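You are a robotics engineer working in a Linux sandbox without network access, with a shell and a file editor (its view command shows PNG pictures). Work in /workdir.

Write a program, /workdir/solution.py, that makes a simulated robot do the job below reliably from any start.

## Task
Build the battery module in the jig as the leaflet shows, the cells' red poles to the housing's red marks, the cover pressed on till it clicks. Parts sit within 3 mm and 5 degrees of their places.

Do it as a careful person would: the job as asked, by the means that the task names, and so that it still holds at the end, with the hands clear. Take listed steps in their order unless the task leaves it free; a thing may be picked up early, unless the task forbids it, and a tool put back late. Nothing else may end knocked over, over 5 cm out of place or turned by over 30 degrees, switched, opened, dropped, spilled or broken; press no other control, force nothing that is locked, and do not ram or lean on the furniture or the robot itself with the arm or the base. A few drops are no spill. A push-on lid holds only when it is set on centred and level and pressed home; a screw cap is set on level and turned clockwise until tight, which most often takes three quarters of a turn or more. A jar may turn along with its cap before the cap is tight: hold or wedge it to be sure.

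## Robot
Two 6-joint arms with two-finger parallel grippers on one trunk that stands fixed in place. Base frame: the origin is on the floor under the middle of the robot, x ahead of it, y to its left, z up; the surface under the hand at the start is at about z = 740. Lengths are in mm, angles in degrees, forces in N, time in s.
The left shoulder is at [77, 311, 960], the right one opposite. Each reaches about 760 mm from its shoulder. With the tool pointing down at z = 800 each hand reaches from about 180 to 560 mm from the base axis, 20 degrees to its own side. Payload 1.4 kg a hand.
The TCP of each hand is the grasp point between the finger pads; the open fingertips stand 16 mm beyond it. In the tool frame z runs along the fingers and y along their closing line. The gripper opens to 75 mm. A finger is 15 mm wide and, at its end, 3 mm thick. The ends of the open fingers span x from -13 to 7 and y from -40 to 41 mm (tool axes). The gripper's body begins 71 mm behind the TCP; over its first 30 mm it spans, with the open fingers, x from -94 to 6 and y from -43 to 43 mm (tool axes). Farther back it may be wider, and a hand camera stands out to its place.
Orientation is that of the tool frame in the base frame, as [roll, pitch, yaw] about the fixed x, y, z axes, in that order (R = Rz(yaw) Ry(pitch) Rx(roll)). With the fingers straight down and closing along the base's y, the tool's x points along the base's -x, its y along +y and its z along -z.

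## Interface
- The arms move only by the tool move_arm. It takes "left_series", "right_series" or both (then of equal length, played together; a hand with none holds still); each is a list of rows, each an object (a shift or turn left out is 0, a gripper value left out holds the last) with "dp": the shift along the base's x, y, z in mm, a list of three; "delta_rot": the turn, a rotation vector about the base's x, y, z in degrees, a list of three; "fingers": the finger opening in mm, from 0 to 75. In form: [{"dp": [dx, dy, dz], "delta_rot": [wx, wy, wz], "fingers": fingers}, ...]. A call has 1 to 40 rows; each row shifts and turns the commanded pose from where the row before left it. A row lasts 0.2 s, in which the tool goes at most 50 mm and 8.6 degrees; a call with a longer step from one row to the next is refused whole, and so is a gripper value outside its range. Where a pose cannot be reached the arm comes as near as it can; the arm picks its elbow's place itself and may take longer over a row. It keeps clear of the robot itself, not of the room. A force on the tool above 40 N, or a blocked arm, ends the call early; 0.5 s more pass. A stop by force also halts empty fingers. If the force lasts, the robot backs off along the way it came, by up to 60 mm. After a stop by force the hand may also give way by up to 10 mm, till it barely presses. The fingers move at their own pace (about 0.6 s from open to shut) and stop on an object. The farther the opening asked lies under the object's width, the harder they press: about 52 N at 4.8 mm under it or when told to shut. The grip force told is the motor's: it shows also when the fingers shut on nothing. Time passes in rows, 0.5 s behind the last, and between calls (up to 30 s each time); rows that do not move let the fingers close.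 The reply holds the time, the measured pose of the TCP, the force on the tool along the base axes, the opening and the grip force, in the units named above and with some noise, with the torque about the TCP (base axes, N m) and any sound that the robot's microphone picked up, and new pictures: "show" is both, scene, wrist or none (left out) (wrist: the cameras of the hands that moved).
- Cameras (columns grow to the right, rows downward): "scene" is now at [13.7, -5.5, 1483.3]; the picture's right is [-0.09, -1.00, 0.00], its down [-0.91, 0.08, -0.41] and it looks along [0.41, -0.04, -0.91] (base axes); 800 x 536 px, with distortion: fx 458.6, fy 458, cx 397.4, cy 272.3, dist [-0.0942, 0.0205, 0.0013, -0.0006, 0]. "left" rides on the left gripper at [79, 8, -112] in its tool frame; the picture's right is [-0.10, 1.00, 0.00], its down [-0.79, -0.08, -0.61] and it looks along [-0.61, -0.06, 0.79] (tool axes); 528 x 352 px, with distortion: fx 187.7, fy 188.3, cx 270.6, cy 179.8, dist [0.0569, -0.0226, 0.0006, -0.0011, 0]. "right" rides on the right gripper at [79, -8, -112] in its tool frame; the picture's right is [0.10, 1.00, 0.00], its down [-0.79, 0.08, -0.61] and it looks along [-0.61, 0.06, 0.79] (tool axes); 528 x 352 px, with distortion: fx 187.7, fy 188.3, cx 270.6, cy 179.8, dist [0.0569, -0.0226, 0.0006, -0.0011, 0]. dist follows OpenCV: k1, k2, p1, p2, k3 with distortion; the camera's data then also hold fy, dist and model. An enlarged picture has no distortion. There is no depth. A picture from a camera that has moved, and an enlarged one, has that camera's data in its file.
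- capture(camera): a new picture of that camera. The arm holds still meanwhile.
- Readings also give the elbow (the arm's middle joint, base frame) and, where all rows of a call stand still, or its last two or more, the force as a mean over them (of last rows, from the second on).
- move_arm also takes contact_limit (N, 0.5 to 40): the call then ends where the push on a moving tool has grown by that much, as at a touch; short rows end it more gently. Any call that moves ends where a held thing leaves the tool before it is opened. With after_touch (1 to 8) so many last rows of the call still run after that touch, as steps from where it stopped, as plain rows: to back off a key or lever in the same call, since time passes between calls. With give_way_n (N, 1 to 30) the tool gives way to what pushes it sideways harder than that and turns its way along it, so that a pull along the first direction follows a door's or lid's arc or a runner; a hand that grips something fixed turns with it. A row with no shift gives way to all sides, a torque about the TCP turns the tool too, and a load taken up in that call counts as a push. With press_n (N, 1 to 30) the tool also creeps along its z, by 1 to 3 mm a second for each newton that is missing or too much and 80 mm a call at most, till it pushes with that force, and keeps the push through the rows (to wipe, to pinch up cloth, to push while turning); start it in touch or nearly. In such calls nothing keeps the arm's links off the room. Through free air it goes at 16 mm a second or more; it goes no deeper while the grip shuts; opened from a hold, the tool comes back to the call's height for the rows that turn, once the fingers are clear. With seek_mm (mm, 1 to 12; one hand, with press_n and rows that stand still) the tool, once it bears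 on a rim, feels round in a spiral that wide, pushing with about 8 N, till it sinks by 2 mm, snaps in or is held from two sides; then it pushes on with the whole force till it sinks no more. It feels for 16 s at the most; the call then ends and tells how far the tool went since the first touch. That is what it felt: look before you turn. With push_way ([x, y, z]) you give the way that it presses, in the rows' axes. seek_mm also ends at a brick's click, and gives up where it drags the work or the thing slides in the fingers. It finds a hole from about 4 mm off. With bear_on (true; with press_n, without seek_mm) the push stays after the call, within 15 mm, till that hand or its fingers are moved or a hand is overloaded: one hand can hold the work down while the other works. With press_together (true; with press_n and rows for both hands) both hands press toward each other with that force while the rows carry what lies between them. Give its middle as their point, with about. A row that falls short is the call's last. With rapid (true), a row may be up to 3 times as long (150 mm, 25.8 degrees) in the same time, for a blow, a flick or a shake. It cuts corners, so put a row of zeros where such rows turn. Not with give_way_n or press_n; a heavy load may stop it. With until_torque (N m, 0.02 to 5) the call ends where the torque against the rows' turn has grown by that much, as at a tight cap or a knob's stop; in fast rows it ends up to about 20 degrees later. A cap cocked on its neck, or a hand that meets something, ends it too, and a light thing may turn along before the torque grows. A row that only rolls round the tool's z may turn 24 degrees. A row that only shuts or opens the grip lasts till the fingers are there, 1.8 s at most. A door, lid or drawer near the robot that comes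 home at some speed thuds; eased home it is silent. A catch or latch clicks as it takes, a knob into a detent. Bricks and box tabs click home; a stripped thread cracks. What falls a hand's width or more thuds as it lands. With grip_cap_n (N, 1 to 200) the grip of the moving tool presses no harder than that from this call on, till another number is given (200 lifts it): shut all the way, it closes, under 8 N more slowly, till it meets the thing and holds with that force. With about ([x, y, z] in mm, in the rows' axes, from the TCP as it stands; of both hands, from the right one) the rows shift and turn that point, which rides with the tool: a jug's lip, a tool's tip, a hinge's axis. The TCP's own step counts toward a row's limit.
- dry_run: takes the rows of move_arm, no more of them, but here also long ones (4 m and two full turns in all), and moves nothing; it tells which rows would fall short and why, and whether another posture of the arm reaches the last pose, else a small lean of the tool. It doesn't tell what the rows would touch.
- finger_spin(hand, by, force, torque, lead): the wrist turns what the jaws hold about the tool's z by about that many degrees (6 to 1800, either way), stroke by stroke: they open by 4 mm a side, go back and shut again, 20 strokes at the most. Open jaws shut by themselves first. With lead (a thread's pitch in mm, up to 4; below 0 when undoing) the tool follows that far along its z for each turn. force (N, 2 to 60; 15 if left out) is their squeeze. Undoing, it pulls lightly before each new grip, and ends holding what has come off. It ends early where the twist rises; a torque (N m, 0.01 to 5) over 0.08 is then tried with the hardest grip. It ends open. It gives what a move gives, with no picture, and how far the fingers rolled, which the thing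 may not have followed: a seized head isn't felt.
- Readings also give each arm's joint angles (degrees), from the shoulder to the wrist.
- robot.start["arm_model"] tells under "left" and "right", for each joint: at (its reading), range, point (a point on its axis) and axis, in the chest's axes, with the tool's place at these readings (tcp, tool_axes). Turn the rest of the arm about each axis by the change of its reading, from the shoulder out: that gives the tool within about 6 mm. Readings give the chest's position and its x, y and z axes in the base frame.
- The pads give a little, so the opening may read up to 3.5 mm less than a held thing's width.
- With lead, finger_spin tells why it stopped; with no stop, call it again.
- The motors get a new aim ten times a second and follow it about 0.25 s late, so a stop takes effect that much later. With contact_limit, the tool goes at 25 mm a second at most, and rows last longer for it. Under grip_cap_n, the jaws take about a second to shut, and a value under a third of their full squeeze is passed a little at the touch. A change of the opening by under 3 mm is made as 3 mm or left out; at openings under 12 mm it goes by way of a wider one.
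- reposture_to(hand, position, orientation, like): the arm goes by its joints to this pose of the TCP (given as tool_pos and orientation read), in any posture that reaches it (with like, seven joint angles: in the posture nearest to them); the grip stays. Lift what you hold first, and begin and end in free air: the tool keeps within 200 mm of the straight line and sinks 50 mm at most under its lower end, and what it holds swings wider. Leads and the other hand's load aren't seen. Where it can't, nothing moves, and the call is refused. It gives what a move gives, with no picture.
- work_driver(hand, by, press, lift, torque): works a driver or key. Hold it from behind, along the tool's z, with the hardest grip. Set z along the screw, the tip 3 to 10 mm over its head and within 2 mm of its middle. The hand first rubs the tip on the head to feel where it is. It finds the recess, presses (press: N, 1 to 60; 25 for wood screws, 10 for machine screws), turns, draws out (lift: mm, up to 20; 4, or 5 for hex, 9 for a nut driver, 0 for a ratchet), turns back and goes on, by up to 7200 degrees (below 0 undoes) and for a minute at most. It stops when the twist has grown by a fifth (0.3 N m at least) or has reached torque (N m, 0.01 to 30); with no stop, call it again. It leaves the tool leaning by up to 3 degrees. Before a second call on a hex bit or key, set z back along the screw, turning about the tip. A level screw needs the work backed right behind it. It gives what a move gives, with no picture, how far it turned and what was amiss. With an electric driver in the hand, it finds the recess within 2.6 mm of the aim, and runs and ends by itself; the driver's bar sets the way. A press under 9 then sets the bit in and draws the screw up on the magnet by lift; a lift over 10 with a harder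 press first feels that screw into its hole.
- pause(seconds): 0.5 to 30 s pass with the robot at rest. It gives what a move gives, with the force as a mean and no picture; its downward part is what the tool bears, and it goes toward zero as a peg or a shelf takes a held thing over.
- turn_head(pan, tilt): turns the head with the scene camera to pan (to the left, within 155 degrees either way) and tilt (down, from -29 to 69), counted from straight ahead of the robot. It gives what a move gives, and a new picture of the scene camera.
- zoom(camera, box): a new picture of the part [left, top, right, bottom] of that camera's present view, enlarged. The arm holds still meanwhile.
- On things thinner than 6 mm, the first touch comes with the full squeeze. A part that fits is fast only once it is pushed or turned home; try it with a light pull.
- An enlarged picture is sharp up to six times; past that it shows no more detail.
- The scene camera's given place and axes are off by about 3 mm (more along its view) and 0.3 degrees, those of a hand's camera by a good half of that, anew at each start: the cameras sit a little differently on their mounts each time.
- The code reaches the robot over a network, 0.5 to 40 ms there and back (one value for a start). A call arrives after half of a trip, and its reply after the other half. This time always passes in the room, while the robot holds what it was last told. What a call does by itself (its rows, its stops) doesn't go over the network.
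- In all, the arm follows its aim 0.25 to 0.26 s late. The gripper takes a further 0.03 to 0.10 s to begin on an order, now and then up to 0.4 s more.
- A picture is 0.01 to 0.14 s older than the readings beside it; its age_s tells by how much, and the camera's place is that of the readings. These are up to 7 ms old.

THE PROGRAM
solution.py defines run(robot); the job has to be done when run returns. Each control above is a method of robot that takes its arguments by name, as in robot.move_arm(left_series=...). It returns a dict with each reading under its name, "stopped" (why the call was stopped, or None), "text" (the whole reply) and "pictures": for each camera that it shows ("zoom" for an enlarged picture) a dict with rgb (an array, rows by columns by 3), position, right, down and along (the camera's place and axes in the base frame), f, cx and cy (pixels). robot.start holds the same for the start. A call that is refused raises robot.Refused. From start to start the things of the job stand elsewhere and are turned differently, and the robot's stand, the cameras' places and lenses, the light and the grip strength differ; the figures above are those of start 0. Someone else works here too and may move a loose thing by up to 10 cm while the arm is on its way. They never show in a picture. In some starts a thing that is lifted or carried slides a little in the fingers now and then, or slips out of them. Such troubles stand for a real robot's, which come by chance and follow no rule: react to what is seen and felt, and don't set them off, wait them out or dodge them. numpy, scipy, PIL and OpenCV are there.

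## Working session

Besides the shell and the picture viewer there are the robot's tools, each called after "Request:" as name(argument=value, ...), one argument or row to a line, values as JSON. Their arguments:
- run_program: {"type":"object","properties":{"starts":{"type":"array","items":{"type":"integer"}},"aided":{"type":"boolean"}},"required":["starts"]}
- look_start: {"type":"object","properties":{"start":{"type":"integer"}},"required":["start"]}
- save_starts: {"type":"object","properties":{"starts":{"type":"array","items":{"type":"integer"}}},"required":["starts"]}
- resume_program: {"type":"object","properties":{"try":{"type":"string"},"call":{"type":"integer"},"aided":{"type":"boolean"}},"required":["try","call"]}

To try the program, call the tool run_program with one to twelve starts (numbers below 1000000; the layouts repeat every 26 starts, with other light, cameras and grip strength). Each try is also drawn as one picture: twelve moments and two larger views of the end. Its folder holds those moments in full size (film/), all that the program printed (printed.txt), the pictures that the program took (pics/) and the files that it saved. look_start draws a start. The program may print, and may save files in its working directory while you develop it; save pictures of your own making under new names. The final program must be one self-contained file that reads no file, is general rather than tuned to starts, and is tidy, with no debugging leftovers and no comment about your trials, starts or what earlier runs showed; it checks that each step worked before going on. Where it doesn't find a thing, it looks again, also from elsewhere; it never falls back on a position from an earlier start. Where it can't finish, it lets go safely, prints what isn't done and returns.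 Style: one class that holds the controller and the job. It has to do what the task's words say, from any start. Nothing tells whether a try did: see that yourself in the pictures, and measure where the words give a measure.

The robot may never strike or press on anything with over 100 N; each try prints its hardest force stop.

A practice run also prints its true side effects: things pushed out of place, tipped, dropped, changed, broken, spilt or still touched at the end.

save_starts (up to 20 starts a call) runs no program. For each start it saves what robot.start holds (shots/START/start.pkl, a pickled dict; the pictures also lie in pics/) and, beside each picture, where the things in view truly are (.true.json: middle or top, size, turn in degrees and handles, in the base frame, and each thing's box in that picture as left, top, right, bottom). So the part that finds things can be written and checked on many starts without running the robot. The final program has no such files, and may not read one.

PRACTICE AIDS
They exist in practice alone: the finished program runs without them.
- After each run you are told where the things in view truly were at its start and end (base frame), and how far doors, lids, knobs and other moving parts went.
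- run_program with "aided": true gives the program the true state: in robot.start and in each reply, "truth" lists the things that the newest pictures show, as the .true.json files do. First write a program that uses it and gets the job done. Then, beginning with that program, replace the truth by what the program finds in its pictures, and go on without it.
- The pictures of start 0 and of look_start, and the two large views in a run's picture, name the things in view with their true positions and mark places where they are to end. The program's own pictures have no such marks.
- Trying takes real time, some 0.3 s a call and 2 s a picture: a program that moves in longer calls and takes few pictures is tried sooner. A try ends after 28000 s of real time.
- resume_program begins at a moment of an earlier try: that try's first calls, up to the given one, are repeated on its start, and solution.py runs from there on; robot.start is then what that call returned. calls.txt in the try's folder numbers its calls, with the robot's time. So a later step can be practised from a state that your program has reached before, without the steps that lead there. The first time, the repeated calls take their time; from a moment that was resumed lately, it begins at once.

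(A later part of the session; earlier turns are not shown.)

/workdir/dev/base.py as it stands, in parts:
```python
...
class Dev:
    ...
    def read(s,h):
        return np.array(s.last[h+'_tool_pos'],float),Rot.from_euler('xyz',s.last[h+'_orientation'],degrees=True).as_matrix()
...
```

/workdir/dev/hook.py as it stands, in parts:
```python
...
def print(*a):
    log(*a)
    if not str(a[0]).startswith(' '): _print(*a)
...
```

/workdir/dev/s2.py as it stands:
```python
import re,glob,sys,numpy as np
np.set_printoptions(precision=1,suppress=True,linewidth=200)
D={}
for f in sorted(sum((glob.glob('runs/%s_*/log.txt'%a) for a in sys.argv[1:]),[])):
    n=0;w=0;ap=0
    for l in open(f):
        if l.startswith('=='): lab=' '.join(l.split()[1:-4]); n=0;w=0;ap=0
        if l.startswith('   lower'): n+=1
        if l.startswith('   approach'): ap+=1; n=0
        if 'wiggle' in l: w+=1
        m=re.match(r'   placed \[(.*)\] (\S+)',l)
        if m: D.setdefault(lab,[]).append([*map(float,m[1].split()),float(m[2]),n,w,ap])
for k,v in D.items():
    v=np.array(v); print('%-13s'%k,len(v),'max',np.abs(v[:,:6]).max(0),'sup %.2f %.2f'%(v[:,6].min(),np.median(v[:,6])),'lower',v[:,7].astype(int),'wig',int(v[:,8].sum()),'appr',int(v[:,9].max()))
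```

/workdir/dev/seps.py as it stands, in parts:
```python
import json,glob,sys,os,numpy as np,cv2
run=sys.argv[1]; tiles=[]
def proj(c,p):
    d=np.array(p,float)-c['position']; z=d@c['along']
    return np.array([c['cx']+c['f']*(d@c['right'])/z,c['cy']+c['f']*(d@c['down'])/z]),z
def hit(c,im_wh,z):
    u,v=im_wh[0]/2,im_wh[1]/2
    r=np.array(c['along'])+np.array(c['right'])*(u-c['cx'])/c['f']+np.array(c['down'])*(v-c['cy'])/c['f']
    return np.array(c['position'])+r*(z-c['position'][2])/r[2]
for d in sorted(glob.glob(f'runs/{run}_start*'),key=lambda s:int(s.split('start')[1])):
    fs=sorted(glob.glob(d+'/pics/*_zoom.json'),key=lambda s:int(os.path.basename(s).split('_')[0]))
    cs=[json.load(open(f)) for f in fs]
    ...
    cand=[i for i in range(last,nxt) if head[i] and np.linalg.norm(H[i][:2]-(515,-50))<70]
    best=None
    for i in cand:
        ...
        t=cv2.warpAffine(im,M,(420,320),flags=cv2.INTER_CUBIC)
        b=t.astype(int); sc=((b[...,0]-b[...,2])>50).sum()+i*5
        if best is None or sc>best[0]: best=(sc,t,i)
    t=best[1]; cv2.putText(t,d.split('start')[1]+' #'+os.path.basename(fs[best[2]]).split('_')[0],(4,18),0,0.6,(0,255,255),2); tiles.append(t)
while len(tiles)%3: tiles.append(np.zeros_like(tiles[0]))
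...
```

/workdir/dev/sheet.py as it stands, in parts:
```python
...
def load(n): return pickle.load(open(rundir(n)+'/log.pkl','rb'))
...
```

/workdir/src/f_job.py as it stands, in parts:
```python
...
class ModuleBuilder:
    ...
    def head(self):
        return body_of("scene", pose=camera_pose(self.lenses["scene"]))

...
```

```bash
cd /workdir && python - <<'E'
import re
s=open('dev/seps.py').read()
s=s.replace("    cand=[i","    print(d,len(cs),last,nxt,[(i,H[i][:2].round().astype(int).tolist()) for i in range(last,min(nxt+25,len(cs))) if head[i]][:14])\n    cand=[i").replace("    t=best[1]","    if best is None: continue\n    t=best[1]")
open('/tmp/s2.py','w').write(s)
E
python /tmp/s2.py 054 | cut -c1-330
```

```text
runs/054_start20 966 486 487 [(488, [536, -73]), (490, [574, -82]), (492, [557, -74]), (494, [555, -74]), (496, [560, -79]), (498, [561, -81]), (500, [555, -79]), (502, [549, -74]), (504, [553, -78]), (506, [552, -76]), (508, [546, -74]), (510, [548, -74])]
runs/054_start21 937 499 500 [(501, [544, -73]), (503, [571, -76]), (505, [575, -79]), (507, [567, -75]), (509, [566, -77]), (511, [563, -77]), (513, [561, -76]), (515, [561, -77]), (517, [558, -75]), (519, [556, -76]), (521, [554, -74]), (523, [552, -75])]
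runs/054_start22 965 537 538 [(539, [537, -85]), (541, [559, -88]), (543, [556, -87]), (545, [558, -90]), (547, [553, -89]), (549, [551, -88]), (551, [551, -89]), (553, [549, -87]), (555, [550, -89]), (557, [548, -88]), (559, [546, -87]), (561, [545, -88])]
runs/054_start23 908 475 476 [(477, [540, -77]), (479, [562, -78]), (481, [566, -81]), (483, [562, -82]), (485, [564, -83]), (487, [556, -77]), (489, [553, -79]), (491, [553, -78]), (493, [555, -81]), (495, [551, -79]), (497, [547, -78]), (499, [548, -78])]
runs/054_start24 893 449 450 [(451, [531, -79]), (453, [553, -82]), (455, [552, -82]), (457, [551, -83]), (459, [549, -82]), (461, [545, -81]), (463, [547, -82]), (465, [543, -81]), (467, [541, -80]), (469, [540, -82]), (471, [539, -81]), (473, [532, -79])]
runs/054_start25 930 459 460 [(461, [532, -88]), (463, [566, -96]), (465, [564, -95]), (467, [554, -90]), (469, [555, -91]), (471, [549, -89]), (473, [547, -90]), (475, [552, -96]), (477, [552, -93]), (479, [551, -92]), (481, [551, -93]), (483, [547, -89])]
runs/054_start136 895 467 468 [(469, [537, -76]), (471, [570, -83]), (473, [564, -82]), (475, [561, -80]), (477, [554, -78]), (479, [556, -80]), (481, [555, -80]), (483, [553, -80]), (485, [549, -78]), (487, [548, -78]), (489, [550, -80]), (491, [540, -75])]
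runs/054_start137 916 495 500 [(497, [538, -76]), (499, [570, -79]), (501, [570, -82]), (503, [565, -80]), (505, [560, -79]), (507, [554, -76]), (509, [554, -77]), (511, [553, -77]), (513, [553, -78]), (515, [551, -78]), (517, [549, -78]), (519, [547, -76]), (521, [544, -76]), (523, [542, -76])]
runs/054_start138 915 477 478 [(479, [533, -86]), (481, [568, -92]), (483, [561, -92]), (485, [559, -89]), (487, [555, -91]), (489, [552, -90]), (491, [552, -90]), (493, [550, -92]), (495, [548, -89]), (497, [547, -88]), (499, [546, -89]), (501, [545, -90])]
runs/054_start139 908 459 460 [(461, [537, -76]), (463, [562, -80]), (465, [561, -81]), (467, [559, -80]), (469, [557, -80]), (471, [558, -80]), (473, [556, -81]), (475, [553, -79]), (477, [552, -79]), (479, [550, -80]), (481, [546, -78]), (483, [545, -79])]
runs/054_start140 962 506 507 [(508, [524, -75]), (510, [558, -82]), (512, [557, -82]), (514, [554, -81]), (516, [548, -80]), (518, [544, -79]), (520, [547, -81]), (522, [541, -79]), (524, [540, -80]), (526, [545, -81]), (528, [545, -81]), (530, [549, -82])]
runs/054_start141 869 442 443 [(444, [530, -83]), (446, [561, -89]), (448, [557, -87]), (450, [555, -88]), (452, [555, -88]), (454, [553, -90]), (456, [542, -84]), (458, [544, -86]), (460, [544, -85]), (462, [542, -85]), (464, [541, -86]), (466, [537, -84])]
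```

```bash
cd /workdir && python - <<'E'
s=open('dev/seps.py').read()
a=s.index("    nxt=");b=s.index("    best=None")
s=s[:a]+"""    nxt=min(i for i in range(last+15,len(cs)) if not head[i] and np.linalg.norm(hit(cs[i],(528,352),748)[:2]-(650,-200))<130 and hit(cs[i],(528,352),748)[1]<-100 and hit(cs[i],(528,352),748)[0]>595)
    cand=[i for i in range(last,nxt) if head[i] and np.linalg.norm(H[i][:2]-(515,-50))<70][-1:]
"""+s[b:]
open('dev/seps.py','w').write(s)
E
python dev/seps.py 054 && echo ok
```

```text
ok
```

View /workdir/dev/seps_054.png

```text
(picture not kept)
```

```bash
cd /workdir && python - <<'E'
s=open('dev/seps.py').read()
s=s.replace("range(last,nxt) if head[i] and np.linalg.norm(H[i][:2]-(515,-50))<70][-1:]","range(nxt+120,len(cs)-40) if head[i] and np.linalg.norm(H[i][:2]-(515,-50))<70][::2]").replace(".sum()+i*5",".sum()")
open('dev/seps.py','w').write(s)
E
python dev/seps.py 054 && cp dev/seps_054.png dev/seps_054b.png && echo ok; cmp solution.py runs/054_start20/solution.py && echo "solution.py = the one run"
```

```text
ok
solution.py = the one run
```

View /workdir/dev/seps_054b.png

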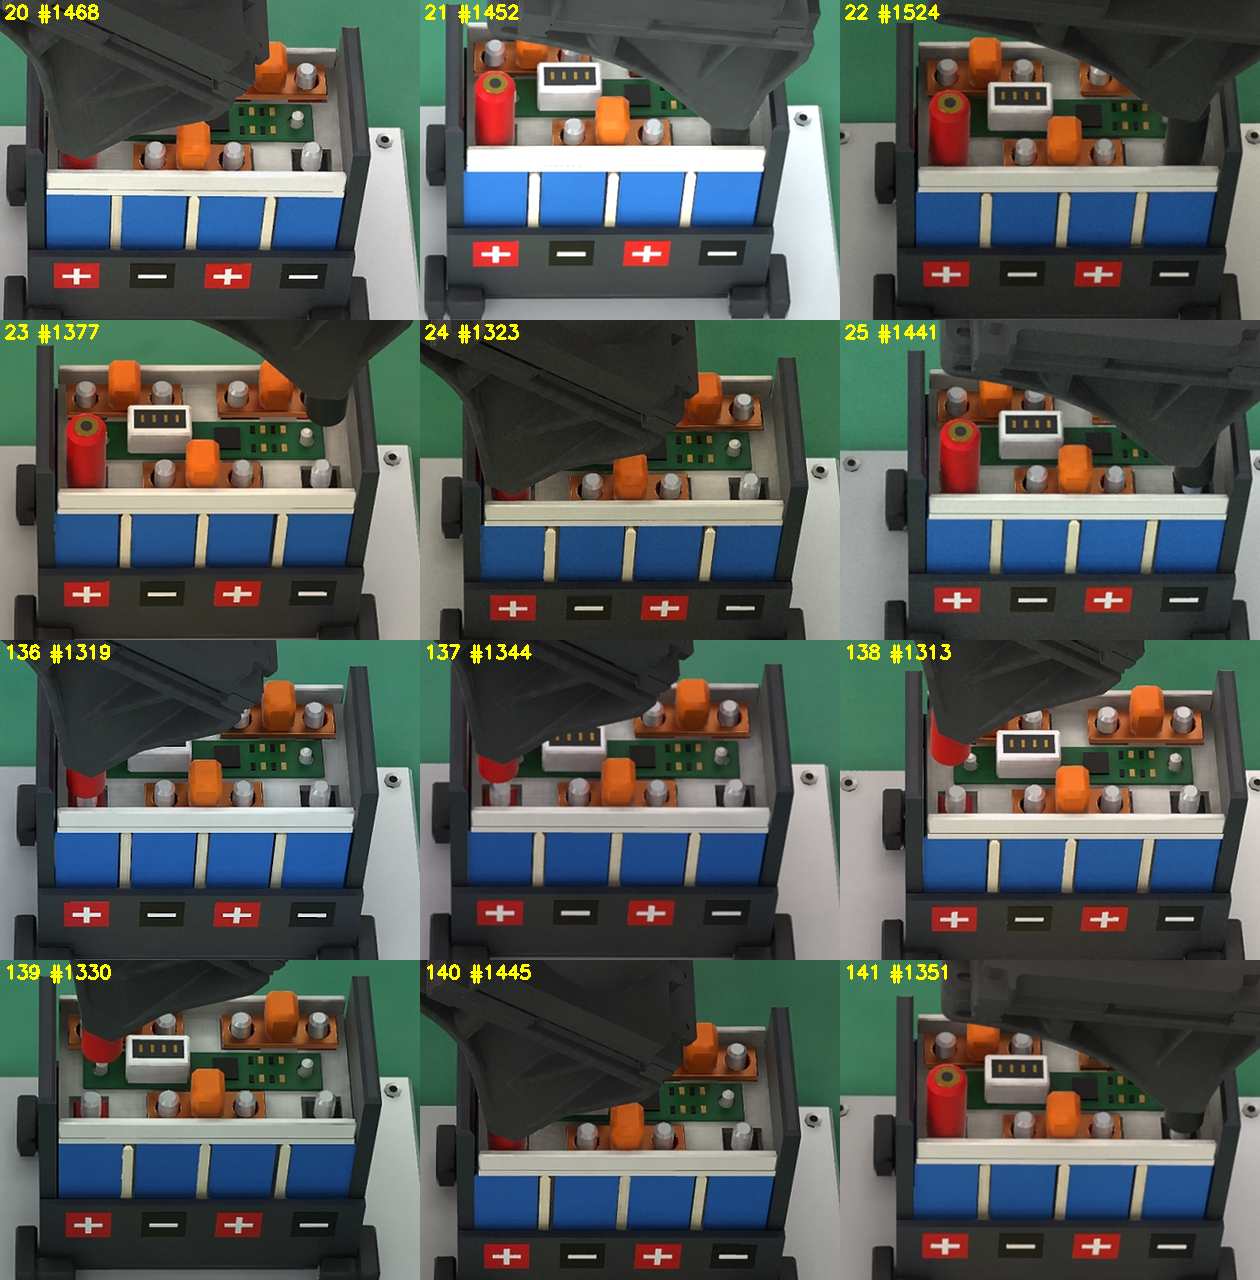

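```bash
cd /workdir && cat > dev/last.py <<'E'
import json,glob,os,numpy as np,cv2
exec(open('dev/seps.py').read().split("for d in sorted")[0].replace("run=sys.argv[1]; ",""))
d='runs/054_start141'
fs=sorted(glob.glob(d+'/pics/*_zoom.json'),key=lambda s:int(os.path.basename(s).split('_')[0]))
best=[]
for f in fs:
    n=int(os.path.basename(f).split('_')[0]); c=json.load(open(f))
    if not 450<n<800 or c['position'][2]<1400 or np.linalg.norm(hit(c,(800,536),790)[:2]-(515,-50))>70: continue
    im=cv2.imread(f[:-4]+'png'); p,z=proj(c,(515,-50,815)); k=420/(150*c['f']/z)
    t=cv2.warpAffine(im,np.array([[k,0,210-k*p[0]],[0,k,140-k*p[1]]]),(420,281),flags=cv2.INTER_CUBIC)
    b=t[:,270:].astype(int); best.append((((b[...,0]-b[...,2])>50).sum()+3*((b[...,2]-b[...,1])>80).sum(),n,t))
for sc,n,t in sorted(best,key=lambda e:-e[0])[:3]:
    cv2.putText(t,f'141 #{n}',(4,18),0,0.6,(0,255,255),2); tiles.append(t)
for s in (20,22):
    fs=sorted(glob.glob(f'runs/054_start{s}/pics/*_scene.png'),key=lambda s:int(os.path.basename(s).split('_')[0]))
    print(s,[os.path.basename(f) for f in fs])
    for f in fs[-3:]:
        t=cv2.resize(cv2.imread(f)[90:446,135:665],(420,281),interpolation=cv2.INTER_AREA); cv2.putText(t,f'{s} #'+os.path.basename(f).split('_')[0],(4,18),0,0.6,(0,255,255),2); tiles.append(t)
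while len(tiles)%3: tiles.append(np.zeros_like(tiles[0]))
cv2.imwrite('dev/last_054.png',np.vstack([np.hstack(tiles[i:i+3]) for i in range(0,len(tiles),3)]))
E
python dev/last.py
```

```text
20 ['000_scene.png', '003_scene.png']
22 ['000_scene.png', '004_scene.png']
```

View /workdir/dev/last_054.png

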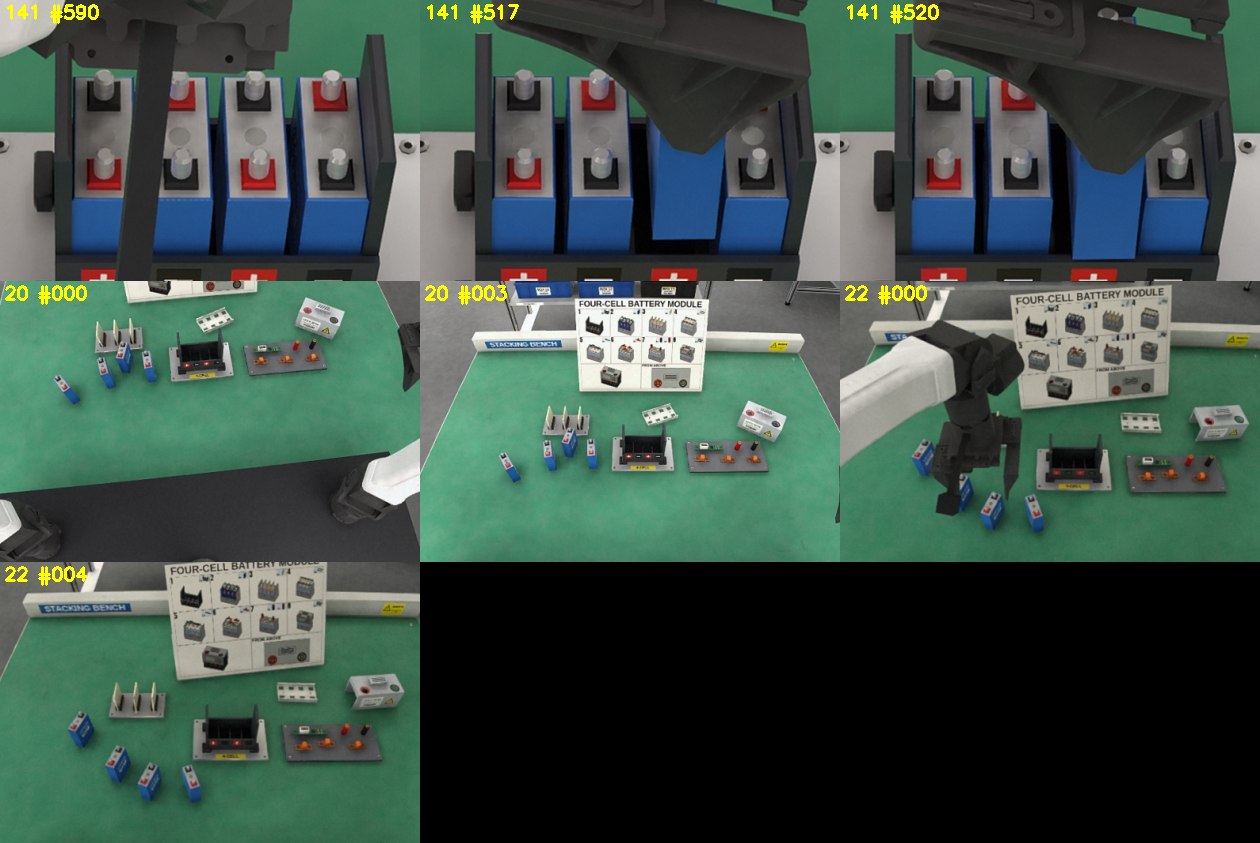

